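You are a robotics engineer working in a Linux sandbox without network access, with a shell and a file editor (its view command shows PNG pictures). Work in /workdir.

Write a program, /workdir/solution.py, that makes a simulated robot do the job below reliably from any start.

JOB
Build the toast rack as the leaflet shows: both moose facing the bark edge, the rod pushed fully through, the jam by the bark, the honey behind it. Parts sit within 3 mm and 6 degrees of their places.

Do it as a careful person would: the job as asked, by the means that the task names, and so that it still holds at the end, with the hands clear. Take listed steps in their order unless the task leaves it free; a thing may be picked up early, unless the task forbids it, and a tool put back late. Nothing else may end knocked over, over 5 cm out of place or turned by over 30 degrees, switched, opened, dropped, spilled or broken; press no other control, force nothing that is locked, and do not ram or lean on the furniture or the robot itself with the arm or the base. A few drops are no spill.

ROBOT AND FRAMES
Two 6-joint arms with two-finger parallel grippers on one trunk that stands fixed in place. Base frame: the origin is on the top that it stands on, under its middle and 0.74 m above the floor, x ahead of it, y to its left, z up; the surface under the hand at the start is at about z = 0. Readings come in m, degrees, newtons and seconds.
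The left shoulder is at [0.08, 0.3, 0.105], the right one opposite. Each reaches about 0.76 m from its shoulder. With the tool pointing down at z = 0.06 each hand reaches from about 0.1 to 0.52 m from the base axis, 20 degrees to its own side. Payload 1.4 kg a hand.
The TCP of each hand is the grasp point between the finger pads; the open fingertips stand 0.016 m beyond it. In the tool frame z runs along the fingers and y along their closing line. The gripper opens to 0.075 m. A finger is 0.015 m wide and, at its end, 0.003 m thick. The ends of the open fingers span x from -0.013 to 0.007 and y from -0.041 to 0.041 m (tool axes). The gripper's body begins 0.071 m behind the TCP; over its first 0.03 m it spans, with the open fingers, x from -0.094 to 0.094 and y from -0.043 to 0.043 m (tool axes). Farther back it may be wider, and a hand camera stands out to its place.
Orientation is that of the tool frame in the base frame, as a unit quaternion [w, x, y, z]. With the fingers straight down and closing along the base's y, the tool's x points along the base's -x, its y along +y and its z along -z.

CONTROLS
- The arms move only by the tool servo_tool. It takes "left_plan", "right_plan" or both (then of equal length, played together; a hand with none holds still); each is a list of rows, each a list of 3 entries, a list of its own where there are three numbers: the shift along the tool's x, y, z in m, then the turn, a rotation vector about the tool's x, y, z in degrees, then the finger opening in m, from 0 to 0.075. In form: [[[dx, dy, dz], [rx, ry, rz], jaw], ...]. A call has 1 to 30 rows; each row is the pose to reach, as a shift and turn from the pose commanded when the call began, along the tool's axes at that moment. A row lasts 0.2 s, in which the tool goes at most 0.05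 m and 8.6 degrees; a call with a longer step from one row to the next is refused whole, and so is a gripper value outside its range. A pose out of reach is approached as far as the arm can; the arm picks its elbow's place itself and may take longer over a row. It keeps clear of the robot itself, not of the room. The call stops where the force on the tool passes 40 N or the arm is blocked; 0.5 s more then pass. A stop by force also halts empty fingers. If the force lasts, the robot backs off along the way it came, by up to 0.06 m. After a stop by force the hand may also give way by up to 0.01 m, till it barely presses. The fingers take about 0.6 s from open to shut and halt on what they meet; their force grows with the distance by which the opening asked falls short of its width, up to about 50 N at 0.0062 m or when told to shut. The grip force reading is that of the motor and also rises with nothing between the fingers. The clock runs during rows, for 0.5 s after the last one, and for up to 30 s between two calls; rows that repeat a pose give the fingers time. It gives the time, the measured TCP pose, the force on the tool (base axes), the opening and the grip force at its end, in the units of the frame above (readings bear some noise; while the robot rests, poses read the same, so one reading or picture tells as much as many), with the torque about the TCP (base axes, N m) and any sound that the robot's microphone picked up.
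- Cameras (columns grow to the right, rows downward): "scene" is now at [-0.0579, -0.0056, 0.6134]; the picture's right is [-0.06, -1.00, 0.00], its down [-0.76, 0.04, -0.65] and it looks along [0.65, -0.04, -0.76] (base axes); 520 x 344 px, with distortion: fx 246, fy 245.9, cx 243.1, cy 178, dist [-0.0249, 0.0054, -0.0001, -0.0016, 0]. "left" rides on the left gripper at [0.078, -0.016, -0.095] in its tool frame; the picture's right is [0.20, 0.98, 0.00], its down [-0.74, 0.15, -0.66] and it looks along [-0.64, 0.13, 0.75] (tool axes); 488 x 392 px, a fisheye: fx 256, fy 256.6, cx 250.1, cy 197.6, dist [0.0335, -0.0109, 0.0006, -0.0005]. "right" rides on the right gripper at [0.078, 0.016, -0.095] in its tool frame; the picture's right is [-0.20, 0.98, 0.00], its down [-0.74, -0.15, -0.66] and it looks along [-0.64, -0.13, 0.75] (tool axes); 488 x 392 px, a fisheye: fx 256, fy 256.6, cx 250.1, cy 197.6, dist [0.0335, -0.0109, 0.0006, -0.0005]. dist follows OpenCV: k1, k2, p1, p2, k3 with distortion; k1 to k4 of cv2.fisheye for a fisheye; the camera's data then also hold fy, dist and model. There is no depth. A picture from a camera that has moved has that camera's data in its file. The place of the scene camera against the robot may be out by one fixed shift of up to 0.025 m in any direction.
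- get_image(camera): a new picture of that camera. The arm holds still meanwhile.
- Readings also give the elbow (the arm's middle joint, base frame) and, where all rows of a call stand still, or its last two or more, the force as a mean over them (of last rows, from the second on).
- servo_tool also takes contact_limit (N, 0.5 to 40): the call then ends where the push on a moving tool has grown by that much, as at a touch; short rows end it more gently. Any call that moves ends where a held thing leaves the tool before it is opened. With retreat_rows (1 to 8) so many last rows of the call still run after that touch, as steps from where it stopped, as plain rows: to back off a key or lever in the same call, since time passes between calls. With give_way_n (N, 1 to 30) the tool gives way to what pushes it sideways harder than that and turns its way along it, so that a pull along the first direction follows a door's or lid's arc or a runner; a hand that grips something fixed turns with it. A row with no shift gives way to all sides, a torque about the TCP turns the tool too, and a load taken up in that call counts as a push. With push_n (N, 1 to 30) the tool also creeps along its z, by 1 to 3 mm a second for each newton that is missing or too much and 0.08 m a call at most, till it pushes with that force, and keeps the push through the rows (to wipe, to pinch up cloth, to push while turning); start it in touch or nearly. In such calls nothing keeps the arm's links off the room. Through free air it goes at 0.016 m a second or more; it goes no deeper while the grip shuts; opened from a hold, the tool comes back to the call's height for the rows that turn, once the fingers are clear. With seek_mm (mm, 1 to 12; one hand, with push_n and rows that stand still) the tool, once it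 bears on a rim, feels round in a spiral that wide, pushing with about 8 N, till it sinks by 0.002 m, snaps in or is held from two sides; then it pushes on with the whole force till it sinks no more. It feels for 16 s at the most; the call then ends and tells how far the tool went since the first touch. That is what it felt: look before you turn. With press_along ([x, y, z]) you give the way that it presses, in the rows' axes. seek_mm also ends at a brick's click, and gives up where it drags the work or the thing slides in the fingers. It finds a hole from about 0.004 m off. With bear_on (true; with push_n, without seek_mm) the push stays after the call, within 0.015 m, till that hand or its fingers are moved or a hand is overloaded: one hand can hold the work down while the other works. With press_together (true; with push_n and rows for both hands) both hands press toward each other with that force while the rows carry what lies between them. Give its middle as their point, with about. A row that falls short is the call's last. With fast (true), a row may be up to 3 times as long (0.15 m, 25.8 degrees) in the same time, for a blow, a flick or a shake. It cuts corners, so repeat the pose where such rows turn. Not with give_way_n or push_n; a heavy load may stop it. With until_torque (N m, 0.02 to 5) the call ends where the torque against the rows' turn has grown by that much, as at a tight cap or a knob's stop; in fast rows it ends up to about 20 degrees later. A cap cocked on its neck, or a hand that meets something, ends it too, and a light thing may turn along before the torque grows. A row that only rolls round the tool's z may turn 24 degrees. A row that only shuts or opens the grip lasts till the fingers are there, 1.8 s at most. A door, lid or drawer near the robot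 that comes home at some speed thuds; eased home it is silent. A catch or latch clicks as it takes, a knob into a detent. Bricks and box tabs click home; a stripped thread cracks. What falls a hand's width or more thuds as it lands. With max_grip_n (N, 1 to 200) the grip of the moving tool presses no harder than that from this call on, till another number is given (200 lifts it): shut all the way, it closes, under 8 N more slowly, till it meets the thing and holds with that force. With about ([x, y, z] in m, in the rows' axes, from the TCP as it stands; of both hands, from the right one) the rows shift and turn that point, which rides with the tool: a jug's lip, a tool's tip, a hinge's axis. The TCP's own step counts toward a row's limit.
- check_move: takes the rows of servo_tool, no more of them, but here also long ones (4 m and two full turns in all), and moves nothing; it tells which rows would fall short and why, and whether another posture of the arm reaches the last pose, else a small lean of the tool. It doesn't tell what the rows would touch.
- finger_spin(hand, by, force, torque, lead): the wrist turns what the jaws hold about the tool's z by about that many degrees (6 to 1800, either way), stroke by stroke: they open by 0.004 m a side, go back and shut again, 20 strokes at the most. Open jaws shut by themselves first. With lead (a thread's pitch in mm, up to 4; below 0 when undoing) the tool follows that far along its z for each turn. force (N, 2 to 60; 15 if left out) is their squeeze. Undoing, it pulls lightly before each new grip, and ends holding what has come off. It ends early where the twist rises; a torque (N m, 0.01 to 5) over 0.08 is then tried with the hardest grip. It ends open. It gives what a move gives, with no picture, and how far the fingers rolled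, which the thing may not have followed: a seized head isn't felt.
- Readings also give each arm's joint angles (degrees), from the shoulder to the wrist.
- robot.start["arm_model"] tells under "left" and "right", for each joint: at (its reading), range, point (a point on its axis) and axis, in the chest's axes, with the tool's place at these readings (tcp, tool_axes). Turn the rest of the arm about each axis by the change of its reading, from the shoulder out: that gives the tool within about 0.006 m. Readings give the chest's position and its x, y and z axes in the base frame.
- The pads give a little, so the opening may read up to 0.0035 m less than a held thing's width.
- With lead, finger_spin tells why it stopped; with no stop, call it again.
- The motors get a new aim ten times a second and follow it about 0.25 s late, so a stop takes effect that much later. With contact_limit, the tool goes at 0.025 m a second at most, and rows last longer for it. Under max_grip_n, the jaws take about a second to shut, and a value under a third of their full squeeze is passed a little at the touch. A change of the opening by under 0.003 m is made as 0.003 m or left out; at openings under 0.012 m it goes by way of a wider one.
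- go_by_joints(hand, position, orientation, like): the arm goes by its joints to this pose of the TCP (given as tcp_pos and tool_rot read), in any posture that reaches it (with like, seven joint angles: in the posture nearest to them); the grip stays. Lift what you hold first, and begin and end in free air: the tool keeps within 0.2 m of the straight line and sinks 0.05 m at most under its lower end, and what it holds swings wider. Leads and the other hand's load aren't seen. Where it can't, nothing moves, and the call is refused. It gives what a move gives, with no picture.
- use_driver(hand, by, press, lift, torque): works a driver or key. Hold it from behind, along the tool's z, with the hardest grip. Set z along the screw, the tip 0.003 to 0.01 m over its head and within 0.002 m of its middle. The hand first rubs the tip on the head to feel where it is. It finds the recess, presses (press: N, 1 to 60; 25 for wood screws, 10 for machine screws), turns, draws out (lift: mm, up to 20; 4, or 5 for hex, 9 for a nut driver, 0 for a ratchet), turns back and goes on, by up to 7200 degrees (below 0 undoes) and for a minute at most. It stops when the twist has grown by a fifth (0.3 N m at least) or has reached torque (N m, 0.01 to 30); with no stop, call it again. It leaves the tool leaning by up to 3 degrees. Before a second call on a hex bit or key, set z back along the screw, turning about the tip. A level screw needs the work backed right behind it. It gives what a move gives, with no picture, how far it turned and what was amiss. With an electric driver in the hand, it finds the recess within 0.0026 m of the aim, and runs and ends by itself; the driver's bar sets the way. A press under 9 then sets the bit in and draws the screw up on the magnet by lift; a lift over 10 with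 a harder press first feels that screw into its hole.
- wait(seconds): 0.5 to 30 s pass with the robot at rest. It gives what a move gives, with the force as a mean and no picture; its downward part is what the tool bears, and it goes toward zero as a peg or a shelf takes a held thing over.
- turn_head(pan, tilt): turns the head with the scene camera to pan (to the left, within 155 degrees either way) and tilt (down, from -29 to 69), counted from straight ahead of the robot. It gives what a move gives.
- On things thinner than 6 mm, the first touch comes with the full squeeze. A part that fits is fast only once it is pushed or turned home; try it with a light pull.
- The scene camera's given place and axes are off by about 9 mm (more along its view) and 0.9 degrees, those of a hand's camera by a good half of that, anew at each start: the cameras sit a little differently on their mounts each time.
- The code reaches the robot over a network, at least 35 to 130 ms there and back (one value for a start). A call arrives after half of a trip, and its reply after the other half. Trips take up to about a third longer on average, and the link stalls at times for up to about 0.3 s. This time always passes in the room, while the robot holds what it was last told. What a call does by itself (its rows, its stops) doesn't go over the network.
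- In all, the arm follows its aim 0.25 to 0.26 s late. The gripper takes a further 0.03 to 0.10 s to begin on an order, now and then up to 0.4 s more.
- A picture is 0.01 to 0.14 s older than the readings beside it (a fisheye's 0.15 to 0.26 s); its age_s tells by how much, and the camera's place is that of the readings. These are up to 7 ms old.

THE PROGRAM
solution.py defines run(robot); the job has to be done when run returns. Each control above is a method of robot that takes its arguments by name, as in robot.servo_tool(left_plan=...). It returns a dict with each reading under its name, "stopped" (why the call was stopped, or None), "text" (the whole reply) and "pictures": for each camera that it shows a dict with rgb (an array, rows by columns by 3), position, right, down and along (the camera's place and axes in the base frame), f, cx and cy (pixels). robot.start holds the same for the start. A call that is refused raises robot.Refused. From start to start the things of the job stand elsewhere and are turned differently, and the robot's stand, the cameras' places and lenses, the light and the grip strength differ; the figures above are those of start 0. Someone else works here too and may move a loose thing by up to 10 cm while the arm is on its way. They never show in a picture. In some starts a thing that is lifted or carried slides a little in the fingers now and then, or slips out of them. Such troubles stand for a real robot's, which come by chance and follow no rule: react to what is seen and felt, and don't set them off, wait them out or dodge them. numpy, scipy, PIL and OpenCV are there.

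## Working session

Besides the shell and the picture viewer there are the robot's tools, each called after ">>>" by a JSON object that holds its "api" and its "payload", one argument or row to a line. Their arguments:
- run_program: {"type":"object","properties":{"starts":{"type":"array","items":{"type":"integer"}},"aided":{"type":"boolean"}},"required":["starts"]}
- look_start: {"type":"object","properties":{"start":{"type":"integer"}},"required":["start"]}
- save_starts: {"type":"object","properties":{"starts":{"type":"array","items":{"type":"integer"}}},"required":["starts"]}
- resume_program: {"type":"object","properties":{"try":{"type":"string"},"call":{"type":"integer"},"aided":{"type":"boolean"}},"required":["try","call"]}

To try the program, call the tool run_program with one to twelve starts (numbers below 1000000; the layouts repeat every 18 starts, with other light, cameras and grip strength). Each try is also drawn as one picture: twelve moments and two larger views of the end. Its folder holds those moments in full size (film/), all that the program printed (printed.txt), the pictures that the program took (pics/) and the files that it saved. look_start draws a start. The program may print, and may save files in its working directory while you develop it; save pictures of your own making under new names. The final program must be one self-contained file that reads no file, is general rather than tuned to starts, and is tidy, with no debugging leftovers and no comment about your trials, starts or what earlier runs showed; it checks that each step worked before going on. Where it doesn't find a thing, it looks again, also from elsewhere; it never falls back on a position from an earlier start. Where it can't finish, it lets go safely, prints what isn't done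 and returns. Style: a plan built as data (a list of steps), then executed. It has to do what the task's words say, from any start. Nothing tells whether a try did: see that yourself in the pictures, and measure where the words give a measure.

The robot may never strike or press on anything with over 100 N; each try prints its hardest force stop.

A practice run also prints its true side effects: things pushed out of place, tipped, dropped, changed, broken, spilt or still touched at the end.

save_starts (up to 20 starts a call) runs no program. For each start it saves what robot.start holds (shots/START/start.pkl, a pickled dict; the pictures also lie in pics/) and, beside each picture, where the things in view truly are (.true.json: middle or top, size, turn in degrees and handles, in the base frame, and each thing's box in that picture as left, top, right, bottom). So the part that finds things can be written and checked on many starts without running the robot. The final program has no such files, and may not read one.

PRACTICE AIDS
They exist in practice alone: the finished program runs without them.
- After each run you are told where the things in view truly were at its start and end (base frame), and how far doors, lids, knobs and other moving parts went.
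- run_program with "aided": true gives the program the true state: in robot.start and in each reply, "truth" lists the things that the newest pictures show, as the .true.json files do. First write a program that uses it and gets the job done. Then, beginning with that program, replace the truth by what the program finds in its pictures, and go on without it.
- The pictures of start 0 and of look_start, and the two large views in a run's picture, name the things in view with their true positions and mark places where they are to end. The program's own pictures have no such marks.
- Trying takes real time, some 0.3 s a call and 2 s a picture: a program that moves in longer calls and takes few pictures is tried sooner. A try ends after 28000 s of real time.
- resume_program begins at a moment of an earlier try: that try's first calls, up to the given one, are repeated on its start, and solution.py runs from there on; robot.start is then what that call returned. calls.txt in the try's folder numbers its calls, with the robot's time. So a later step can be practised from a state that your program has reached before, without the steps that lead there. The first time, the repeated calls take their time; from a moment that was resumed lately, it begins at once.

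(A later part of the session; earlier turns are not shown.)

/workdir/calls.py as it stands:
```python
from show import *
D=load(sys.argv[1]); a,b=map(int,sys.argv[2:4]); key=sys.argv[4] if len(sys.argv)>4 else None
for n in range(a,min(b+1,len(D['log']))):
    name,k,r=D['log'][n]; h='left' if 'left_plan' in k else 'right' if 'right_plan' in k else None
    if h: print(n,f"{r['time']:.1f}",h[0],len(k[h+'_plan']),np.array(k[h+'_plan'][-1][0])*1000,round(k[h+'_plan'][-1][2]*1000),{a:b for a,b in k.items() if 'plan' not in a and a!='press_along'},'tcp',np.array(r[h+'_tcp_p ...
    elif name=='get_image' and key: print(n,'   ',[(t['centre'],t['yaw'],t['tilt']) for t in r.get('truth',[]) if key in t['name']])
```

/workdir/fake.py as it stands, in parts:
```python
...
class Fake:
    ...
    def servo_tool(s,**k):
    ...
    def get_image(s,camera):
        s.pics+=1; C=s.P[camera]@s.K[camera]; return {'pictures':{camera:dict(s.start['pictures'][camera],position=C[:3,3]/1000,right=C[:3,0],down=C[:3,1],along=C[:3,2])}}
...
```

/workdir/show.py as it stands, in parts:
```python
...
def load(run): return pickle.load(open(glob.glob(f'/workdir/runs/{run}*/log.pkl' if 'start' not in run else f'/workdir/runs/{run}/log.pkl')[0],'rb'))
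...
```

```bash
cd /workdir; python show.py 012_start14 notes 130 200; python calls.py 012_start14 137 190 "small" | cut -c1-260; cat runs/012_start14/printed.txt | tail -20
```

```text
131 # hover 2 [ 0.2  0.1 -0.2 -0.  -0.1  0.3]
132 # down True [ 0.1  0.4  0.8  0.2 -0.3 -0.1] [2.1, 1.4, 5.6]
136 # placed second small fir ['second small fir'] [ 0.   0.1 -0.2 -0.2 -0.  -0.2]
136 # plan first small fir 1.0 [('left', array([ 0.,  0., 46.]), 45, 'block')]
141 # before ['first small fir']
144 # at ['first small fir'] [-2.9 -0.9 -0.9  0.2  0.2  0.3]
149 # way in ['block', 'first small fir']
152 # hover 2 [-1.3  1.8  0.3  0.4 -0.2 -0.1]
155 # hover 2 [-0.3 -0.3  1.3  0.  -0.2  0.2]
156 # STOP stopped in row 7 (left hand): the force on the tool changed by as much as was asked; the commanded pose now lies on the row's line, as far along as the tool got []
156 # down False [-0.1 -0.3 12.9 -0.2  0.   0.2] [-1.3, 0.1, 0.8]
159 # hover 2 [ 0.9 -1.2 -1.4 -0.1 -0.1 -0. ]
162 # hover 2 [-0.7 -0.2  0.9 -0.   0.1 -0.2]
165 # hover 2 [-0.2  0.1  1.  -0.   0.1 -0.1]
166 # STOP stopped in row 6 (left hand): the force on the tool changed by as much as was asked; the commanded pose now lies on the row's line, as far along as the tool got []
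166 # down False [-0.5 -0.2 12.9  0.1 -0.3 -0.2] [-0.9, 2.9, -1.0]
169 # hover 2 [ 0.7 -0.1 -0.7  0.1 -0.1  0.3]
172 # hover 2 [ 0.1  1.1 -1.3  0.3  0.   0.2]
175 # hover 2 [-0.1 -0.9  1.7 -0.3 -0.  -0.2]
178 # hover 2 [-0.2 -0.3  0.1 -0.2 -0.  -0.2]
179 # STOP stopped in row 6 (left hand): the force on the tool changed by as much as was asked; the commanded pose now lies on the row's line, as far along as the tool got []
179 # down False [-0.4  1.3 13.   0.6 -0.2  0.1] [-0.5, 1.7, -0.4]
182 # hover 2 [-0.  -1.  -1.5 -0.2  0.4  0. ]
185 # hover 2 [ 0.4  0.4  0.2 -0.2  0.1  0.2]
186 # STOP stopped in row 7 (left hand): the force on the tool changed by as much as was asked; the commanded pose now lies on the row's line, as far along as the tool got []
186 # down False [ 0.4  0.5 13.2 -0.1 -0.4  0.1] [-0.4, 0.9, -1.3]
137 223.1 r 13 [  15.1 -397.3 -113.2] 13 {} tcp [ 296.8 -364.3  243.5] F [1.3, -0.4, 1.4] gap 0.0132 0.0  ["right joints allow a turn about the tool's z of:[120.0, -130.0]"]
138 228.2 l 22 [ 130.6 -581.6   40.2] 13 {} tcp [ 349.  -203.4  130.7] F [-3.4, 4.3, -2.2] gap 0.0132 0.0  ["left joints allow a turn about the tool's z of:[90.0, -150.0]"]
139 229.5 l 2 [0 0 0] 32 {} tcp [ 348.9 -202.7  128.9] F [1.5, -1.4, 0.7] gap 0.0321 0.1  ["left joints allow a turn about the tool's z of:[90.0, -150.0]"]
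141     [([0.342, -0.211, 0.058], -90.0, 0), ([0.339, 0.026, 0.066], 2.0, 0)]
142 233.2 l 9 [40.1  1.8 45.7] 32 {} tcp [ 351.8 -204.8   70.6] F [-0.6, -0.1, 0.7] gap 0.0321 0.1  ["left joints allow a turn about the tool's z of:[90.0, -150.0]"]
144     [([0.342, -0.211, 0.058], -90.0, 0), ([0.339, 0.026, 0.066], 2.0, 0)]
145 235.8 l 2 [0 0 0] 0 {} tcp [ 351.4 -204.3   68. ] F [1.4, -2.0, 0.5] gap 0.0054 56.2  ["left joints allow a turn about the tool's z of:[90.0, -150.0]"]
146 237.8 l 7 [-14.8  -0.1 -16.3] 0 {} tcp [ 351.2 -204.5   90.7] F [-0.1, 0.0, 0.2] gap 0.0054 55.8  ["left joints allow a turn about the tool's z of:[90.0, -150.0]"]
147 241.9 l 16 [  86.5   -0.8 -107.6] 0 {} tcp [354.2 -68.4 110.7] F [1.6, -2.8, 0.3] gap 0.0054 55.7  ["left joints allow a turn about the tool's z of:[180.0, -60.0]"]
149     [([0.345, -0.078, 0.098], 2.0, 0), ([0.339, 0.026, 0.066], 2.0, 0)]
150 244.6 l 4 [12.3 -1.1  7.1] 0 {} tcp [349.5 -67.   97. ] F [1.5, -2.0, 1.1] gap 0.0054 56.0  ["left joints allow a turn about the tool's z of:[180.0, -60.0]"]
152     [([0.34, -0.077, 0.084], 2.0, 1), ([0.339, 0.026, 0.066], 2.0, 0)]
153 247.2 l 3 [-0.9 -1.5  1.2] 0 {} tcp [351.1 -68.3  97.3] F [-0.5, -0.2, -0.1] gap 0.0054 55.5  ["left joints allow a turn about the tool's z of:[180.0, -60.0]"]
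155     [([0.34, -0.079, 0.085], 3.0, 1), ([0.339, 0.026, 0.066], 2.0, 0)]
156 250.5 l 11 [14.2 -1.2 16. ] 0 {'contact_limit': 8} tcp [352.1 -67.9  91.4] F [-1.3, 0.1, 0.8] gap 0.0054 55.8 stopped in row 7 (left hand): the force on the tool changed by as much as was asked; the c ["left joints allow a turn about the tool's z of:[180.0
157 251.8 l 3 [-3.6  0.5 -3.7] 0 {} tcp [352.2 -69.1  95.1] F [0.4, 0.6, -0.5] gap 0.0054 56.3  ["left joints allow a turn about the tool's z of:[180.0, -60.0]"]
159     [([0.342, -0.079, 0.082], 2.0, 2), ([0.339, 0.026, 0.066], 2.0, 0)]
160 254.4 l 3 [-0.3  1.2 -1.5] 0 {} tcp [351.2 -67.8  97. ] F [0.5, 0.5, -0.4] gap 0.0054 56.0  ["left joints allow a turn about the tool's z of:[180.0, -60.0]"]
162     [([0.341, -0.079, 0.085], 2.0, 2), ([0.339, 0.026, 0.066], 2.0, 0)]
163 256.9 l 3 [0.2 0.1 1.1] 0 {} tcp [352.  -67.4  97. ] F [-0.4, 1.5, -0.4] gap 0.0054 55.8  ["left joints allow a turn about the tool's z of:[180.0, -60.0]"]
165     [([0.341, -0.078, 0.085], 2.0, 2), ([0.339, 0.026, 0.066], 2.0, 0)]
166 260.1 l 11 [14.  -1.6 15.5] 0 {'contact_limit': 8} tcp [352.  -67.6  91.4] F [-0.9, 2.9, -1.0] gap 0.0054 55.5 stopped in row 6 (left hand): the force on the tool changed by as much as was asked; the c ["left joints allow a turn about the tool's z of:[180.
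167 261.4 l 3 [-3.9  0.7 -3.3] 0 {} tcp [352.4 -68.   95.5] F [0.0, 1.1, -1.2] gap 0.0054 56.4  ["left joints allow a turn about the tool's z of:[180.0, -60.0]"]
169     [([0.342, -0.078, 0.083], 3.0, 2), ([0.339, 0.026, 0.066], 2.0, 0)]
170 263.9 l 3 [ 0.   0.2 -0.9] 0 {} tcp [352.2 -67.4  95.9] F [1.1, -3.2, -0.3] gap 0.0054 56.1  ["left joints allow a turn about the tool's z of:[180.0, -60.0]"]
172     [([0.341, -0.077, 0.082], 3.0, 2), ([0.339, 0.026, 0.066], 2.0, 0)]
173 266.5 l 3 [-0.8 -0.8 -1. ] 0 {} tcp [351.7 -68.2  97.3] F [-0.8, 2.3, -0.8] gap 0.0054 56.0  ["left joints allow a turn about the tool's z of:[180.0, -60.0]"]
175     [([0.341, -0.079, 0.085], 2.0, 2), ([0.339, 0.026, 0.066], 2.0, 0)]
176 269.0 l 3 [1.  0.5 1.2] 0 {} tcp [351.8 -67.4  96.2] F [0.1, -0.1, 0.9] gap 0.0054 55.9  ["left joints allow a turn about the tool's z of:[180.0, -60.0]"]
178     [([0.341, -0.078, 0.084], 2.0, 2), ([0.339, 0.026, 0.066], 2.0, 0)]
179 272.3 l 11 [13.3 -1.1 14.9] 0 {'contact_limit': 8} tcp [351.9 -66.6  91.5] F [-0.5, 1.7, -0.4] gap 0.0054 55.9 stopped in row 6 (left hand): the force on the tool changed by as much as was asked; the c ["left joints allow a turn about the tool's z of:[180.
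180 273.5 l 3 [-3.7 -0.5 -3.3] 0 {} tcp [352.3 -68.5  94.9] F [0.8, -2.0, 0.0] gap 0.0054 55.7  ["left joints allow a turn about the tool's z of:[180.0, -60.0]"]
182     [([0.342, -0.079, 0.082], 2.0, 3), ([0.339, 0.026, 0.066], 2.0, 0)]
183 276.0 l 3 [-0.7  0.9 -1.3] 0 {} tcp [351.6 -67.3  96.6] F [0.1, -1.4, 0.1] gap 0.0054 56.2  ["left joints allow a turn about the tool's z of:[180.0, -60.0]"]
185     [([0.342, -0.078, 0.084], 3.0, 2), ([0.339, 0.026, 0.066], 2.0, 0)]
186 279.4 l 11 [13.9 -1.9 14.6] 0 {'contact_limit': 8} tcp [352.  -67.4  91.9] F [-0.4, 0.9, -1.3] gap 0.0054 55.7 stopped in row 7 (left hand): the force on the tool changed by as much as was asked; the c ["left joints allow a turn about the tool's z of:[180.
Traceback (most recent call last):
  File "solution.py", line 1519, in run
    try: (globals().get('experiment') or _run)(_Rec(robot))
         ~~~~~~~~~~~~~~~~~~~~~~~~~~~~~~~~~~~~~^^^^^^^^^^^^^
  File "solution.py", line 1546, in experiment
    j.fit_panel(shape,slot); _dump(j,f'slot{slot}')
    ~~~~~~~~~~~^^^^^^^^^^^^
  File "solution.py", line 1369, in fit_panel
    self.insert(grip.hand, place, spread((0.6, 0.5, 2.5), (1.2, 1.0, 0.7)))
    ~~~~~~~~~~~^^^^^^^^^^^^^^^^^^^^^^^^^^^^^^^^^^^^^^^^^^^^^^^^^^^^^^^^^^^^
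  File "solution.py", line 1307, in insert
    raise Trouble(f"the {name} did not go in")
<run_path>.Trouble: the first small fir did not go in

cpu 14 calls 187
```

```bash
cd /workdir; python show.py 012_start14 range 140 166
```

```text
(no output)
```

View /workdir/v/a.png

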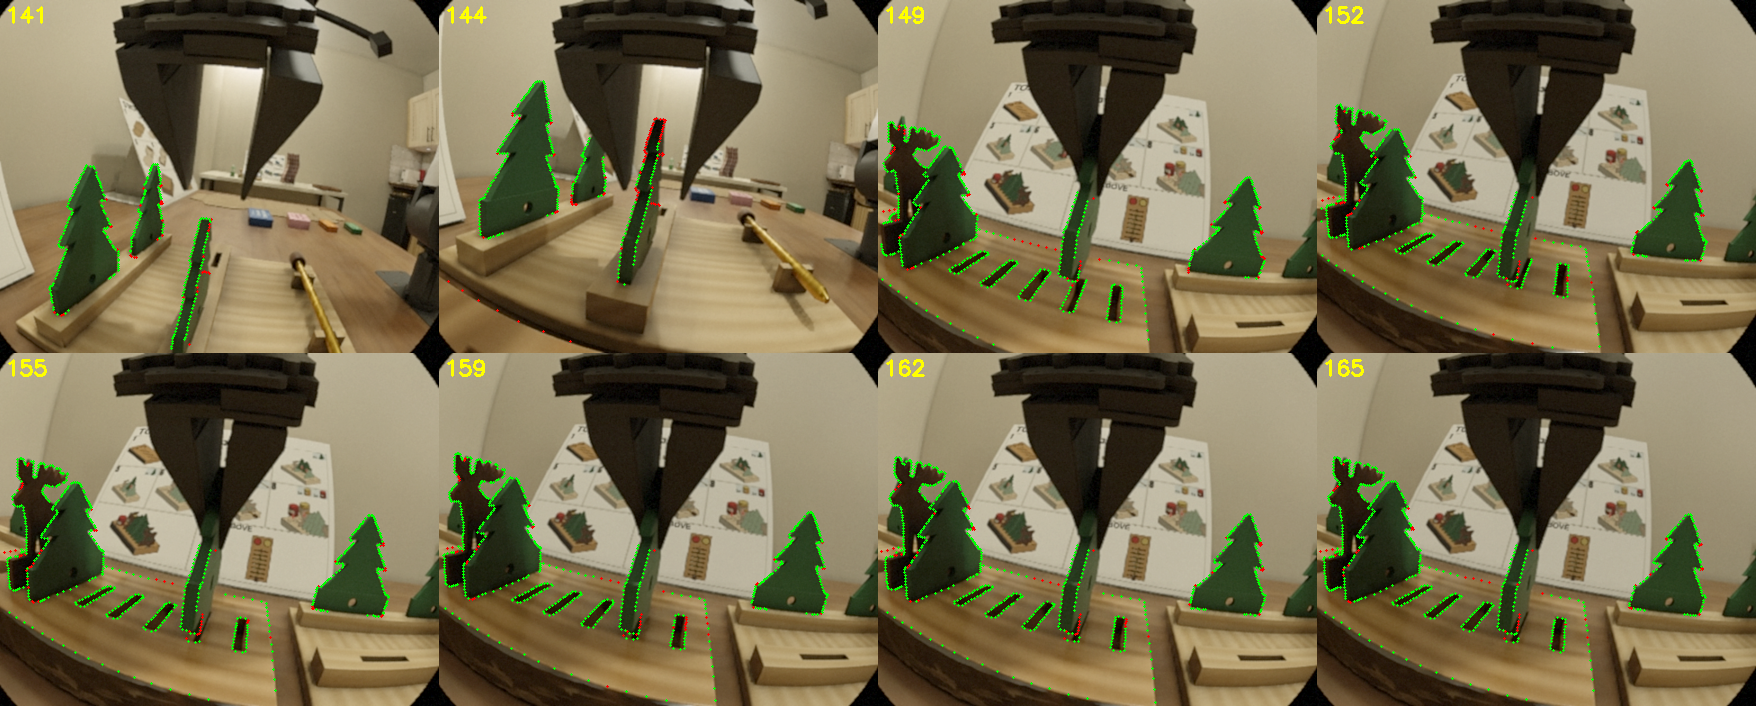

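```bash
cd /workdir; python show.py 012_start14 list 140 186 | grep -E "first small|block"; python - <<'E'
from show import *
D=load('012_start14')
for n in (141,144,149,152,155,159,185):
    for t in D['log'][n][2]['truth']:
        if 'small' in t['name'] or 'block' in t['name']: print(n,{k:v for k,v in t.items() if k not in('box',)})
E
```

```text
141 p141 l first small fir ok 74 0.81 m3 [ 1.3  0.1  1.1 -0.3 -0.3  0.3]
141 p141 l block NO 0 0.00 m0 [0. 0. 0. 0. 0. 0.]
141 # before ['first small fir']
144 p144 l first small fir ok 62 0.55 m3 [-0.3  1.7  0.1 -0.1 -0.1  0.3]
144 p144 l block NO 0 0.00 m0 [0. 0. 0. 0. 0. 0.]
144 # at ['first small fir'] [-2.9 -0.9 -0.9  0.2  0.2  0.3]
149 p149 l block ok 181 0.94 m3 [-1.4 -0.8  1.  -0.3  0.  -0.1]
149 p149 l first small fir ok 47 0.89 m3 [ 1.1  0.4  0.8  0.3 -1.6 -0.3]
149 # way in ['block', 'first small fir']
152 p152 l block ok 175 0.93 m2 [-0.5  0.   0.1 -0.1  0.   0. ]
152 p152 l first small fir ok 46 0.87 m1 [-0.1 -0.   0.2  0.1 -0.3 -0. ]
155 p155 l block ok 161 0.94 m2 [ 0.5  0.4  0.2 -0.  -0.   0. ]
155 p155 l first small fir ok 44 0.81 m0 [-0.1 -0.   0.1  0.  -0.1 -0. ]
159 p159 l block ok 151 0.89 m2 [-0.4 -0.3  0.5 -0.1  0.  -0.1]
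159 p159 l first small fir ok 46 0.85 m0 [-0.   0.   0.   0.1 -0.1  0. ]
162 p162 l block ok 161 0.93 m1 [ 0.1  0.4 -0.  -0.   0.   0. ]
162 p162 l first small fir ok 43 0.80 m0 [-0.1 -0.   0.1  0.  -0.1 -0. ]
165 p165 l block ok 166 0.93 m1 [-0.1  0.2 -0.  -0.   0.  -0. ]
165 p165 l first small fir ok 45 0.83 m0 [-0.1 -0.   0.  -0.  -0.  -0. ]
169 p169 l block ok 161 0.94 m1 [-0.5 -0.6  0.1 -0.1  0.  -0.1]
169 p169 l first small fir ok 42 0.78 m0 [-0.  -0.   0.1  0.  -0.  -0. ]
172 p172 l block ok 175 0.95 m2 [-0.2  0.   0.4 -0.   0.  -0. ]
172 p172 l first small fir ok 45 0.83 m0 [-0. -0.  0.  0. -0. -0.]
175 p175 l block ok 158 0.92 m1 [-0.1  0.2 -0.2 -0.   0.   0. ]
175 p175 l first small fir ok 44 0.81 m0 [-0.  0.  0.  0. -0.  0.]
178 p178 l block ok 164 0.94 m0 [ 0.  -0.1  0.1 -0.   0.  -0. ]
178 p178 l first small fir ok 43 0.80 m0 [ 0.  0.  0.  0. -0. -0.]
182 p182 l block ok 157 0.91 m1 [-0.1  0.2  0.2 -0.   0.   0. ]
182 p182 l first small fir ok 47 0.87 m0 [-0.   0.1  0.   0.   0.   0. ]
185 p185 l block ok 167 0.92 m1 [-0.4 -0.6  0.2 -0.1  0.  -0.1]
185 p185 l first small fir ok 44 0.81 m0 [-0.  0.  0. -0.  0. -0.]
141 {'name': 'slotted maple block', 'centre': [0.338, 0.009, 0.017], 'size': [0.265, 0.122, 0.034], 'yaw': -88.0, 'tilt': 0, 'foot_top_z': [0.0, 0.034]}
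141 {'name': 'small fir divider', 'centre': [0.342, -0.211, 0.058], 'size': [0.08, 0.006, 0.092], 'yaw': -90.0, 'tilt': 0, 'foot_top_z': [0.013, 0.104]}
141 {'name': 'small fir divider', 'centre': [0.339, 0.026, 0.066], 'size': [0.08, 0.006, 0.092], 'yaw': 2.0, 'tilt': 0, 'foot_top_z': [0.021, 0.112]}
144 {'name': 'slotted maple block', 'centre': [0.338, 0.009, 0.017], 'size': [0.265, 0.122, 0.034], 'yaw': -88.0, 'tilt': 0, 'foot_top_z': [0.0, 0.034]}
144 {'name': 'small fir divider', 'centre': [0.342, -0.211, 0.058], 'size': [0.08, 0.006, 0.092], 'yaw': -90.0, 'tilt': 0, 'foot_top_z': [0.013, 0.104]}
144 {'name': 'small fir divider', 'centre': [0.339, 0.026, 0.066], 'size': [0.08, 0.006, 0.092], 'yaw': 2.0, 'tilt': 0, 'foot_top_z': [0.021, 0.112]}
149 {'name': 'slotted maple block', 'centre': [0.338, 0.009, 0.017], 'size': [0.265, 0.122, 0.034], 'yaw': -88.0, 'tilt': 0, 'foot_top_z': [0.0, 0.034]}
149 {'name': 'small fir divider', 'centre': [0.345, -0.078, 0.098], 'size': [0.08, 0.006, 0.092], 'yaw': 2.0, 'tilt': 0, 'foot_top_z': [0.052, 0.144]}
149 {'name': 'small fir divider', 'centre': [0.339, 0.026, 0.066], 'size': [0.08, 0.006, 0.092], 'yaw': 2.0, 'tilt': 0, 'foot_top_z': [0.021, 0.112]}
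152 {'name': 'slotted maple block', 'centre': [0.338, 0.009, 0.017], 'size': [0.265, 0.122, 0.034], 'yaw': -88.0, 'tilt': 0, 'foot_top_z': [0.0, 0.034]}
152 {'name': 'small fir divider', 'centre': [0.34, -0.077, 0.084], 'size': [0.08, 0.006, 0.092], 'yaw': 2.0, 'tilt': 1, 'foot_top_z': [0.037, 0.131]}
152 {'name': 'small fir divider', 'centre': [0.339, 0.026, 0.066], 'size': [0.08, 0.006, 0.092], 'yaw': 2.0, 'tilt': 0, 'foot_top_z': [0.021, 0.112]}
155 {'name': 'slotted maple block', 'centre': [0.338, 0.009, 0.017], 'size': [0.265, 0.122, 0.034], 'yaw': -88.0, 'tilt': 0, 'foot_top_z': [0.0, 0.034]}
155 {'name': 'small fir divider', 'centre': [0.34, -0.079, 0.085], 'size': [0.08, 0.006, 0.092], 'yaw': 3.0, 'tilt': 1, 'foot_top_z': [0.038, 0.132]}
155 {'name': 'small fir divider', 'centre': [0.339, 0.026, 0.066], 'size': [0.08, 0.006, 0.092], 'yaw': 2.0, 'tilt': 0, 'foot_top_z': [0.021, 0.112]}
159 {'name': 'slotted maple block', 'centre': [0.338, 0.009, 0.017], 'size': [0.265, 0.122, 0.034], 'yaw': -88.0, 'tilt': 0, 'foot_top_z': [0.0, 0.034]}
159 {'name': 'small fir divider', 'centre': [0.342, -0.079, 0.082], 'size': [0.08, 0.006, 0.092], 'yaw': 2.0, 'tilt': 2, 'foot_top_z': [0.036, 0.129]}
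159 {'name': 'small fir divider', 'centre': [0.339, 0.026, 0.066], 'size': [0.08, 0.006, 0.092], 'yaw': 2.0, 'tilt': 0, 'foot_top_z': [0.021, 0.112]}
185 {'name': 'slotted maple block', 'centre': [0.338, 0.009, 0.017], 'size': [0.265, 0.122, 0.034], 'yaw': -88.0, 'tilt': 0, 'foot_top_z': [0.0, 0.034]}
185 {'name': 'small fir divider', 'centre': [0.342, -0.078, 0.084], 'size': [0.08, 0.006, 0.092], 'yaw': 3.0, 'tilt': 2, 'foot_top_z': [0.037, 0.131]}
185 {'name': 'small fir divider', 'centre': [0.339, 0.026, 0.066], 'size': [0.08, 0.006, 0.092], 'yaw': 2.0, 'tilt': 0, 'foot_top_z': [0.021, 0.112]}
```

```bash
cd /workdir; python show.py 012_start3 notes 259 400; python calls.py 012_start3 259 400 "rod" | sed 's/\["[a-z]* joints allow[^]]*\]"\]//' | cut -c1-330 | tail -42; python - <<'E'
from show import *
D=load('012_start3')
for n in range(len(D['log'])-12,len(D['log'])):
    r=D['log'][n][2]
    for k in r:
        if 'reach' in k: print(n,k,r[k]); print(r['text'][:900])
E
```

```text
259 # placed second moose ['second moose'] [-0.1 -0.1  0.1 -0.3 -0.1  0.2]
259 # round rod 0.91 right [ 262.  -247.5   33.9   12.   -12.1   87.2] [ 365.5 -195.1   51.6   12.9  -11.1   96.4]
264 # before ['rod']
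267 # at ['rod'] [-0.4  0.8 -0.1  0.1 -0.3 -0.2]
275 # own ['rod']
278 # helper ['rod']
281 # helper ['block', 'rod']
285 # rod -6 True (['rod'], ['rod']) [-2.4  0.6  1.3  0.1 -0.5  0.2] [-1.0, -0.7, -0.6]
289 # rod -6 True (['rod'], ['rod']) [-0.2  0.2  1.2  0.1 -0.2  0.2] [-1.2, 0.0, -0.7]
293 # rod 20 True (['rod'], ['rod']) [-0.1 -0.7 -2.4  0.   0.1 -0.1] [-1.6, -1.7, -0.9]
297 # rod 50 True (['block', 'rod'], ['rod']) [ 1.4  2.3 -4.9 -0.7 -0.  -0.2] [0.5, -5.2, -1.2]
301 # rod 50 True (['block', 'rod'], ['rod']) [ 2.2  3.3 -2.9 -1.2  0.3 -0.3] [2.6, -6.0, -0.5]
302 # STOP None ['right hand out of reach, approached as far as the arm can']
305 # rod 82 False (['block', 'rod'], ['rod']) [  2.8   3.6 -31.5  -1.1   0.5  -0.8] [2.7, -7.6, -2.8]
306 # STOP None ['right hand out of reach, approached as far as the arm can']
309 # rod 82 False (['block', 'rod'], ['rod']) [  3.1   3.4 -31.7  -1.    0.5  -0.7] [2.5, -7.3, -1.7]
259     [([0.255, -0.163, 0.027], -94.0, 11)]
260 400.6 l 13 [-35.4 364.9 -66.9] 13 {} tcp [275.6 363.9 233.4] F [0.9, 0.2, 1.5] gap 0.0132 0.1  
261 405.0 r 18 [116.2 101.2 135.3] 13 {} tcp [ 248.2 -257.3   62.2] F [0.5, -0.3, 0.7] gap 0.0132 0.1  
262 406.2 r 2 [0 0 0] 44 {} tcp [ 247.9 -256.6   62. ] F [0.2, 0.2, 0.7] gap 0.0443 0.1  
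264     [([0.255, -0.163, 0.027], -94.0, 11)]
265 409.1 r 5 [ 7.6 -1.2 28.5] 44 {} tcp [ 247.  -257.6   32.8] F [1.7, 0.1, 0.0] gap 0.0443 0.1  
267     [([0.255, -0.163, 0.027], -94.0, 11)]
268 411.6 r 2 [0 0 0] 0 {} tcp [ 247.  -257.4   32.5] F [-0.5, -0.2, -0.1] gap 0.0175 54.4  
269 413.6 r 7 [ -4.8   1.3 -21.2] 0 {} tcp [ 247.3 -257.6   53.6] F [-0.9, -0.4, -2.1] gap 0.0175 53.8  
270 415.8 r 7 [ -51.9 -100.5   -1. ] 0 {} tcp [ 352.5 -218.1   61.6] F [-1.9, -0.8, -1.3] gap 0.0175 54.1  
272     [([0.347, -0.125, 0.056], -85.0, 12)]
273 418.4 r 4 [-3.4 -0.6 12.1] 0 {} tcp [ 352.6 -212.7   51.2] F [-1.0, 0.4, -1.0] gap 0.0175 54.4  
275     [([0.346, -0.119, 0.046], -84.0, 12)]
276 423.4 l 15 [  95.7 -401.3   80.8] 13 {} tcp [358.5 -34.3 129.8] F [-0.8, 1.3, -0.5] gap 0.0132 0.0  
278     [([0.346, -0.119, 0.046], -84.0, 12)]
279 427.3 l 9 [ 45.6 -49.9  25.6] 13 {} tcp [298.2 -67.9 108.7] F [1.0, -0.8, 0.4] gap 0.0132 0.0  
281     [([0.346, -0.119, 0.046], -84.0, 12)]
282 430.5 r 6 [-13.5  -0.2   3.4] 0 {'contact_limit': 10} tcp [ 351.  -198.9   49.9] F [-2.1, -0.3, -0.4] gap 0.0175 54.1  
284     [([0.342, -0.105, 0.045], -84.0, 12)]
285     [([0.342, -0.105, 0.045], -84.0, 12)]
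286 433.4 r 3 [ 1.  -0.9 -1. ] 0 {'contact_limit': 10} tcp [ 352.7 -198.7   50.8] F [-0.6, -0.7, -0.4] gap 0.0175 54.1  
288     [([0.344, -0.104, 0.046], -84.0, 12)]
289     [([0.344, -0.104, 0.046], -84.0, 12)]
290 437.4 r 9 [-23.4   0.7   5.2] 0 {'contact_limit': 10} tcp [ 349.4 -176.7   51.1] F [-0.8, -0.4, -1.1] gap 0.0175 53.8  
292     [([0.341, -0.082, 0.046], -84.0, 12)]
293     [([0.341, -0.082, 0.046], -84.0, 12)]
294 441.8 r 11 [-30.5   0.2   7.6] 0 {'contact_limit': 10} tcp [ 348.9 -149.7   50.7] F [0.8, -5.4, -1.1] gap 0.0175 53.7  
296     [([0.34, -0.055, 0.045], -84.0, 12)]
297     [([0.34, -0.055, 0.045], -83.0, 12)]
298 444.7 r 4 [-4.5  1.7  1.2] 0 {'contact_limit': 10} tcp [ 348.4 -147.9   50.9] F [3.5, -6.0, -0.2] gap 0.0175 54.2  
300     [([0.339, -0.053, 0.045], -84.0, 12)]
301     [([0.339, -0.053, 0.045], -84.0, 12)]
302 447.7 r 12 [-33.    1.9   7.4] 0 {'contact_limit': 10} tcp [ 347.9 -144.5   50.6] F [4.1, -8.9, -1.1] gap 0.0175 53.6  ['right hand out of reach, approached as far as the arm can:row 4 (row 4: the arm would meet the other arm; short by 0.004 m and 0.0 degrees)', "right joints allow a turn about the tool's z of:[190.0, 0.0]"]
304     [([0.339, -0.05, 0.045], -83.0, 12)]
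305     [([0.339, -0.05, 0.045], -83.0, 12)]
306 450.5 r 11 [-29.9   1.9   5.9] 0 {'contact_limit': 10} tcp [ 347.9 -144.4   50.6] F [3.1, -6.9, -2.3] gap 0.0175 54.1  ['right hand out of reach, approached as far as the arm can:row 3 (row 3: the arm would meet the other arm; short by 0.006 m and 0.0 degrees)', "right joints allow a turn about the tool's z of:[190.0, 0.0]"]
308     [([0.339, -0.05, 0.045], -83.0, 12)]
309     [([0.339, -0.05, 0.045], -83.0, 12)]
302 right hand out of reach, approached as far as the arm can row 4 (row 4: the arm would meet the other arm; short by 0.004 m and 0.0 degrees)
time: 447.7
left_tcp_pos: [0.2933, -0.0506, 0.1058]
left_tool_rot: [0.311, 0.377, 0.869, 0.08]
left_ft_force: [-4.0, 4.5, 1.9]
left_torque: [-0.36, -0.24, -0.02]
left_finger_gap: 0.0135
left_finger_force: 1.7
left_joint angles: [66.8, 21.8, 0.0, 87.1, 48.7, 121.0, 13.6]
left_elbow: [0.1069, 0.191, 0.35]
right_tcp_pos: [0.3479, -0.1445, 0.0506]
right_tool_rot: [-0.054, 0.728, -0.678, -0.082]
right_ft_force: [4.1, -8.9, -1.1]
right_torque: [0.62, 0.32, 0.19]
right_finger_gap: 0.0175
right_finger_force: 53.6
right_joint angles: [29.7, 15.1, 0.0, 103.3, 58.4, 79.1, -64.2]
right_elbow: [0.137, -0.256, 0.36]
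right hand out of reach, approached as far as the arm can: row 4 (row 4: the arm would meet the other arm; short by 0.004 m and 0.0 degrees)
right joints allow a turn about the tool's z of: [190.0, 0.0]
chest position: [-0.0, 0.0, 0.1051]
chest axes: [[1.0, 0.0, 0.0], [0.0, 1.0, 0.0], [0.0
306 right hand out of reach, approached as far as the arm can row 3 (row 3: the arm would meet the other arm; short by 0.006 m and 0.0 degrees)
time: 450.5
left_tcp_pos: [0.2932, -0.0504, 0.1058]
left_tool_rot: [0.311, 0.377, 0.869, 0.08]
left_ft_force: [-2.7, 4.9, 2.1]
left_torque: [-0.35, -0.18, -0.03]
left_finger_gap: 0.0135
left_finger_force: 1.6
left_joint angles: [66.8, 21.8, 0.0, 87.1, 48.7, 121.0, 13.6]
left_elbow: [0.1059, 0.1911, 0.3499]
right_tcp_pos: [0.3479, -0.1444, 0.0506]
right_tool_rot: [-0.054, 0.729, -0.678, -0.082]
right_ft_force: [3.1, -6.9, -2.3]
right_torque: [0.47, 0.34, 0.09]
right_finger_gap: 0.0175
right_finger_force: 54.1
right_joint angles: [29.7, 15.2, 0.0, 103.3, 58.4, 79.1, -64.2]
right_elbow: [0.137, -0.256, 0.36]
right hand out of reach, approached as far as the arm can: row 3 (row 3: the arm would meet the other arm; short by 0.006 m and 0.0 degrees)
right joints allow a turn about the tool's z of: [190.0, 0.0]
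chest position: [-0.0, 0.0, 0.1051]
chest axes: [[1.0, 0.0, 0.0], [0.0, 1.0, 0.0], [
```

```bash
cd /workdir; python show.py 012_start3 range 270 400
```

```text
(no output)
```

View /workdir/v/a.png

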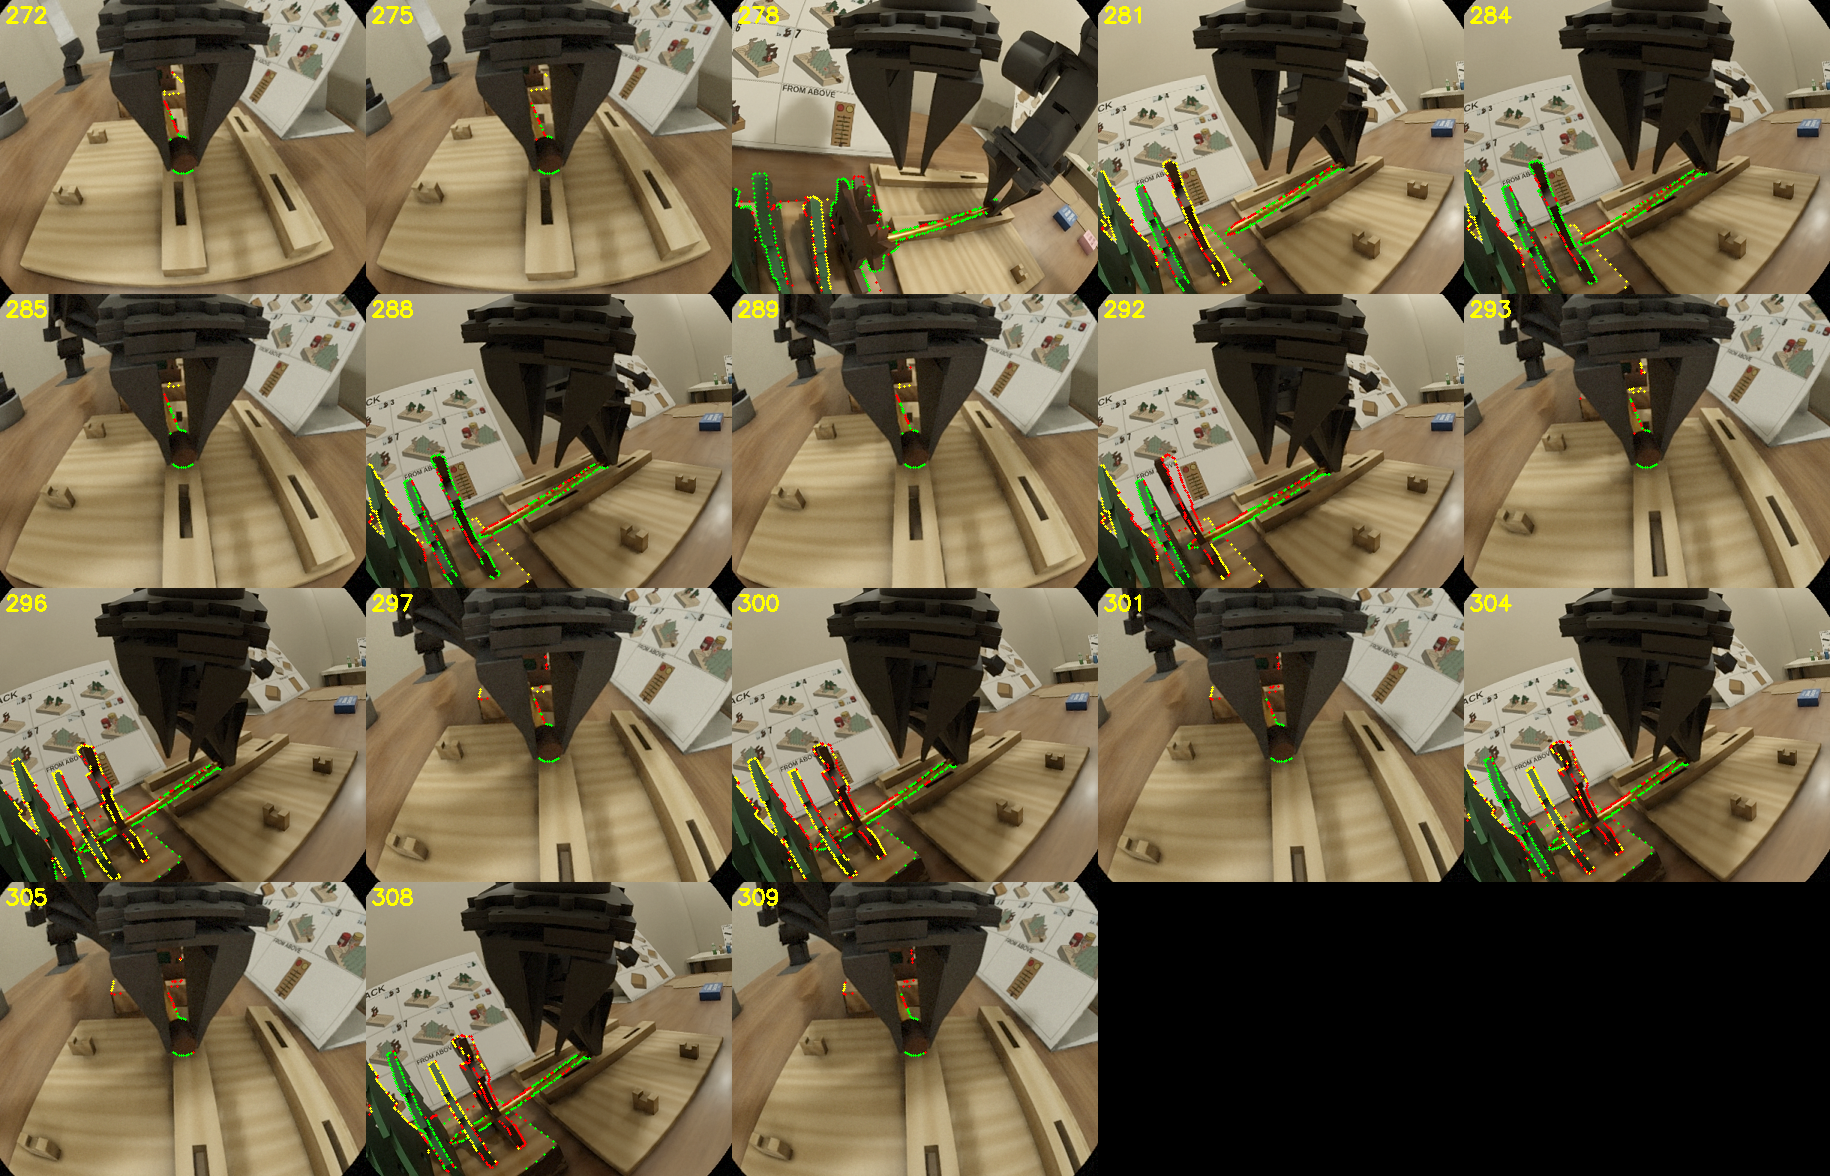

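```bash
cd /workdir; python - <<'E'
from show import *
import lib
from lib import *
for run in ('012_start3','012_start14','011_start0'):
    D=load(run); ev=D['ev']
    for i,e in enumerate(ev):
        if e['kind']=='note' and e['text'].startswith(('way in',)):
            for f in ev[max(0,i-12):i]:
                if f['kind']=='fit' and f['n']==e['n'] and f['name'] in e['text'] and f['name']!='block' and 'board' not in f['name']:
                    T=[t for t in D['log'][f['pic']][2].get('truth',[]) if t['centre'][2]>0.08 and t.get('foot_top_z',[0])[0]>0.04]
                    rel=inv(f['poses']['block'])@f['poses'][f['name']]
                    print(run,f['n'],f['name'],f['hand'],round(f['ok'],2),f['fit'][2],f['fit'][0]*[1,1,1,57.3,57.3,57.3],'sd',np.sqrt(np.diag(inv(f['fit'][1]+1e-6*np.eye(6))))*[1,1,1,57.3,57.3,57.3] if f['fit'][1] is not None else None,[t['tilt'] for t in T])
        if e['kind']=='note' and e['text'].startswith(('down','plan')): print('    ',e['text'][:120])
E
```

```text
     plan first moose 0.75 [('left', array([ 0.,  0., 49.]), 5, 'block')]
012_start3 97 first moose left 0.7 43 [-1.   0.3  0.9  0.4  0.1  0.1] sd [0.3 0.4 0.7 0.2 0.2 0.7] [1]
     down False [ 0.2  0.   0.6 -0.2 -0.1 -0.1] [0.1, 0.9, 1.1]
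     plan second small fir 0.42 [('right', array([ 0.,  0., 70.]), 35, 'block')]
012_start3 124 second small fir right 0.74 65 [ 1.2  0.1 -0.4  0.  -0.2  0. ] sd [0.5 0.6 1.2 0.5 1.3 0.8] [0]
     down True [-0.2  0.3 -0.7  0.2  0.1  0.2] [0.5, 1.4, 5.1]
     plan first small fir 1.0 [('left', array([ 0.,  0., 46.]), 25, 'block')]
012_start3 151 first small fir left 0.88 51 [-0.8 -0.  -0.3  0.1  0.2 -0.2] sd [0.7 0.5 1.9 0.4 1.6 0.7] [1]
     down True [ 0.2 -0.6  0.1 -0.1  0.  -0.1] [-0.8, -0.9, 4.8]
     plan second medium fir 0.96 [('right', array([ 0.,  0., 58.]), 35, 'block')]
012_start3 178 second medium fir right 0.75 50 [-0.5  0.1 -0.1  0.2  0.3  0.1] sd [0.6 0.4 0.9 0.3 0.8 0.6] [0]
     down True [ 0.8 -0.7  0.2 -0.1 -0.2 -0.3] [0.5, 2.5, 3.3]
     plan first medium fir 1.0 [('left', array([ 0.,  0., 58.]), 45, 'block')]
012_start3 205 first medium fir left 0.81 57 [-0.3 -0.  -0.8  0.  -0.3 -0.1] sd [0.6 0.4 1.5 0.4 2.3 0.5] [1]
     down True [-0.1 -0.2 -0.4 -0.   0.2 -0.1] [-1.0, -1.3, 4.7]
     plan tall fir 0.54 [('left', array([ 0.,  0., 70.]), 25, 'block')]
012_start3 228 tall fir left 0.78 61 [-0.2  0.2 -0.   0.3  0.2  0. ] sd [0.9 0.5 2.1 0.3 1.2 0.7] [0]
     down True [-0.2  0.2  0.4  0.   0.1 -0.1] [0.6, 0.7, 1.1]
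     plan second moose 0.97 [('left', array([-18.,   0.,  56.]), 15, 'block')]
012_start3 248 second moose left 0.69 36 [-1.2  0.   0.7  0.   0.5 -0.1] sd [0.8 0.8 2.  1.2 4.4 1. ] [1]
     down False [ 0.1 -0.1  1.1  0.  -0.2  0.3] [-1.7, 1.6, 0.7]
     plan first moose 1.0 [('left', array([ 0.,  0., 49.]), 10, 'block')]
012_start14 98 first moose left 0.79 53 [ 2.2  0.2 -1.1  0.1 -3.7 -0.1] sd [0.6 0.2 1.8 0.3 0.6 0.5] [4]
     down True [ 0.4  0.3  0.5 -0.  -0.2  0. ] [1.5, -0.9, 6.0]
     plan second small fir 0.8 [('right', array([ 0.,  0., 70.]), 10, 'block')]
012_start14 122 second small fir right 0.86 54 [ 0.5 -0.1 -0.  -0.1 -0.1  0.1] sd [1.3 0.7 2.9 0.6 2.9 0.9] [0]
     down True [ 0.1  0.4  0.8  0.2 -0.3 -0.1] [2.1, 1.4, 5.6]
     plan first small fir 1.0 [('left', array([ 0.,  0., 46.]), 45, 'block')]
012_start14 149 first small fir left 0.89 47 [ 1.1  0.4  0.8  0.3 -1.6 -0.3] sd [0.9 0.3 0.7 0.3 0.6 0.4] [0]
     down False [-0.1 -0.3 12.9 -0.2  0.   0.2] [-1.3, 0.1, 0.8]
     down False [-0.5 -0.2 12.9  0.1 -0.3 -0.2] [-0.9, 2.9, -1.0]
     down False [-0.4  1.3 13.   0.6 -0.2  0.1] [-0.5, 1.7, -0.4]
     down False [ 0.4  0.5 13.2 -0.1 -0.4  0.1] [-0.4, 0.9, -1.3]
     plan first moose 1.0 [('left', array([ 0.,  0., 49.]), 20, 'block')]
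     plan second small fir 0.73 [('right', array([ 0.,  0., 70.]), 15, 'block')]
     plan first small fir 1.0 [('right', array([ 0.,  0., 46.]), 15, 'block')]
     plan second medium fir 0.78 [('right', array([ 0.,  0., 58.]), 25, 'block')]
     plan first medium fir 0.93 [('right', array([ 0.,  0., 58.]), 30, 'block')]
```

```bash
cd /workdir; cat > solution.py <<'E'
import numpy as np
from scipy.spatial.transform import Rotation as R
def run(robot):
    s=robot.start
    r=R.from_quat(np.roll(s['left_tool_rot'],-1)).as_matrix()
    def show(tag,a):
        print(tag,a['time'],a['left_tcp_pos'],a['left_ft_force'],a['stopped'],[(k,v) for k,v in a.items() if not k.startswith(('left_','right_','chest','head')) and k not in('time','text','stopped','pictures','truth') and 'allow' not in k])
        print([(t['centre'],t['yaw'],t['tilt']) for t in robot.get_image(camera='left')['truth'] if 'small' in t['name'] or 'block' in t['name']])
    show('start',s)
    a=robot.servo_tool(left_plan=[[[0,0,0],[0,0,0],0]]*2,push_n=6,seek_mm=4,press_along=list(r.T@[0,0,-1]))
    show('seek',a)
    a=robot.servo_tool(left_plan=[[[0,0,0],[0,0,0],0.013]]*2)
    show('open',a)
E
head -3 runs/012_start14/calls.txt; sed -n 155,158p runs/012_start14/calls.txt | cut -c1-150
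```

```text
1 1.8 s servo_tool
2 3.6 s servo_tool
3 6.2 s servo_tool
155 248.5 s get_image
156 250.5 s servo_tool
157 251.8 s servo_tool
158 252.9 s wait
```

>>> {"api": "resume_program", "payload": {
  "try": "012_start14",
  "call": 156,
  "aided": true
}}

```text
start 14: the program ran to its end; ended at 263 s after 5 calls; force stops 0; side effects: none; picture: runs/013_start14/film.png
truly, at the start (base frame, m): slotted maple block middle [0.338, 0.009, 0.017], turned -88.0 degrees; moose end panel middle [0.34, 0.348, 0.065], turned -90.0 degrees; small fir divider middle [0.342, -0.211, 0.058], turned -90.0 degrees; medium fir divider middle [0.427, -0.21, 0.068], turned -90.0 degrees; tall fir divider middle [0.425, 0.232, 0.078], turned -90.0 degrees; medium fir divider middle [0.427, -0.326, 0.068], turned -90.0 degrees; small fir divider middle [0.342, -0.327, 0.058], turned -90.0 degrees; moose end panel middle [0.34, 0.232, 0.065], turned -90.0 degrees; brass tie rod middle [0.243, -0.269, 0.027], turned -90.0 degrees; mini jam jar middle [0.265, 0.391, 0.035], turned -41.0 degrees; mini honey jar middle [0.209, 0.074, 0.025], turned 106.0 degrees; moose parts board middle [0.335, 0.29, 0.013], turned -90.0 degrees; fir parts board middle [0.337, -0.269, 0.014], turned -90.0 degrees; leaflet middle [0.611, -0.012, 0.133], turned -90.0 degrees; cracker pack middle [0.28, -0.637, 0.011], turned -88.0 degrees; marshmallow pack middle [0.18, -0.653, 0.012], turned -94.0 degrees
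truly, at the end (base frame, m): slotted maple block middle [0.338, 0.009, 0.017], turned -88.0 degrees; moose end panel middle [0.338, 0.052, 0.073], turned 2.0 degrees; small fir divider middle [0.343, -0.078, 0.066], turned 2.0 degrees; medium fir divider middle [0.427, -0.21, 0.068], turned -90.0 degrees; tall fir divider middle [0.425, 0.232, 0.078], turned -90.0 degrees; medium fir divider middle [0.427, -0.326, 0.068], turned -90.0 degrees; small fir divider middle [0.339, 0.026, 0.066], turned 2.0 degrees; moose end panel middle [0.34, 0.232, 0.065], turned -90.0 degrees; brass tie rod middle [0.243, -0.269, 0.027], turned -90.0 degrees; mini honey jar middle [0.209, 0.074, 0.025], turned 106.0 degrees; fir parts board middle [0.337, -0.269, 0.014], turned -90.0 degrees; leaflet middle [0.611, -0.012, 0.133], turned -90.0 degrees; cracker pack middle [0.28, -0.637, 0.011], turned -88.0 degrees; moose parts board middle [0.335, 0.29, 0.013], turned -90.0 degrees; marshmallow pack middle [0.18, -0.653, 0.012], turned -94.0 degrees; milk chocolate middle [0.095, -0.655, 0.008], turned -87.0 degrees
truly, parts that move: brown pizza box left back ear turns from 90 (shut) to 0 (open) degrees: 0 at the start, 0 to 0 on the way, 0 at the end
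 stopped in row 7 (left hand): the force on the tool changed by as much as was asked; the commanded pose now lies on the row's line, as far along as the tool got [('stopped in row 7 (left hand)', "the force on the tool changed by as much as was asked; the commanded pose now lies on the row's line, as far along as the tool got"), ('arm_model', {'left': {'at': [0.21, 24.9, 0.0, 73.14, 82.11, 89.81, 0.37], 'range': [[-148.0, 173.0], [-88.0, 118.0], [0.0, 0.0], [2.0, 175.0], [-88.0, 88.0], [2.0, 178.0], [-118.0, 118.0]], 'point': [[0.06, 0.3, -0.0409], [0.08, 0.2999, 0.0], [0.08, 0.2999, 0.0], [0.1912, 0.2995, 0.2395], [0.4421, 0.2986, 0.2646], [0.4814, 0.2984, 0.1905], [0.4419, 0.2985, 0.1553]], 'axis': [[0.0, 0.0, -1.0], [0.0037, 1.0, 0.0], [0.0, 0.0, 0.0], [0.0037, 1.0, 0.0], [0.0037, 1.0, 0.0], [1.0, -0.0037, -0.0026], [0.0026, 0.0033, 1.0]], 'slides': [False, False, False, False, False, False, False], 'tcp': [0.3975, 0.2979, 0.0244], 'tool_axes': [[-1.0, -0.0027, 0.0026], [-0.0027, 1.0, -0.0033], [-0.0026, -0.0033, -1.0]]}, 'right': {'at': [0.24, 24.95, 0.0, 72.79, 81.82, 89.84, 0.29], 'range': [[-148.0, 173.0], [-88.0, 118.0], [0.0, 0.0], [2.0, 175.0], [-88.0, 88.0], [2.0, 178.0], [-118.0, 118.0]], 'point': [[0.06, -0.3, -0.0409], [0.08, -0.2999, 0.0], [0.08, -0.2999, 0.0], [0.1914, -0.2994, 0.2394], [0.4422, -0.2984, 0.2658], [0.4823, -0.2982, 0.1921], [0.4431, -0.2983, 0.1565]], 'axis': [[0.0, 0.0, 1.0], [-0.0042, 1.0, 0.0], [0.0, 0.0, 0.0], [-0.0042, 1.0, 0.0], [-0.0042, 1.0, 0.0], [-1.0, -0.0042, -0.0076], [0.0076, 0.0029, -1.0]], 'slides': [False, False, False, False, False, False, False], 'tcp': [0.4, -0.2979, 0.0252], 'tool_axes': [[-1.0, 0.0009, -0.0076], [0.0009, 1.0, 0.0029], [0.0076, 0.0029, -1.0]]}})]
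[([0.338, 0.009, 0.017], -88.0, 0), ([0.341, -0.079, 0.079], 3.0, 2), ([0.339, 0.026, 0.066], 2.0, 0)]
seek 261.6 [0.3549, -0.0666, 0.0788] [-1.2, 0.6, 0.7] stopped in row 2 (left hand): it sank and bears again, or is held from two sides; the commanded pose is now the measured one [('the left tool went since the first touch', [0.0028, 0.0017, -0.012]), ('stopped in row 2 (left hand)', 'it sank and bears again, or is held from two sides; the commanded pose is now the measured one')]
[([0.338, 0.009, 0.017], -88.0, 0), ([0.344, -0.077, 0.067], 3.0, 2), ([0.339, 0.026, 0.066], 2.0, 0)]
open 262.9 [0.3545, -0.0666, 0.0783] [0.5, -0.4, 0.2] None []
[([0.338, 0.009, 0.017], -88.0, 0), ([0.343, -0.078, 0.066], 2.0, 0), ([0.339, 0.026, 0.066], 2.0, 0)]
```

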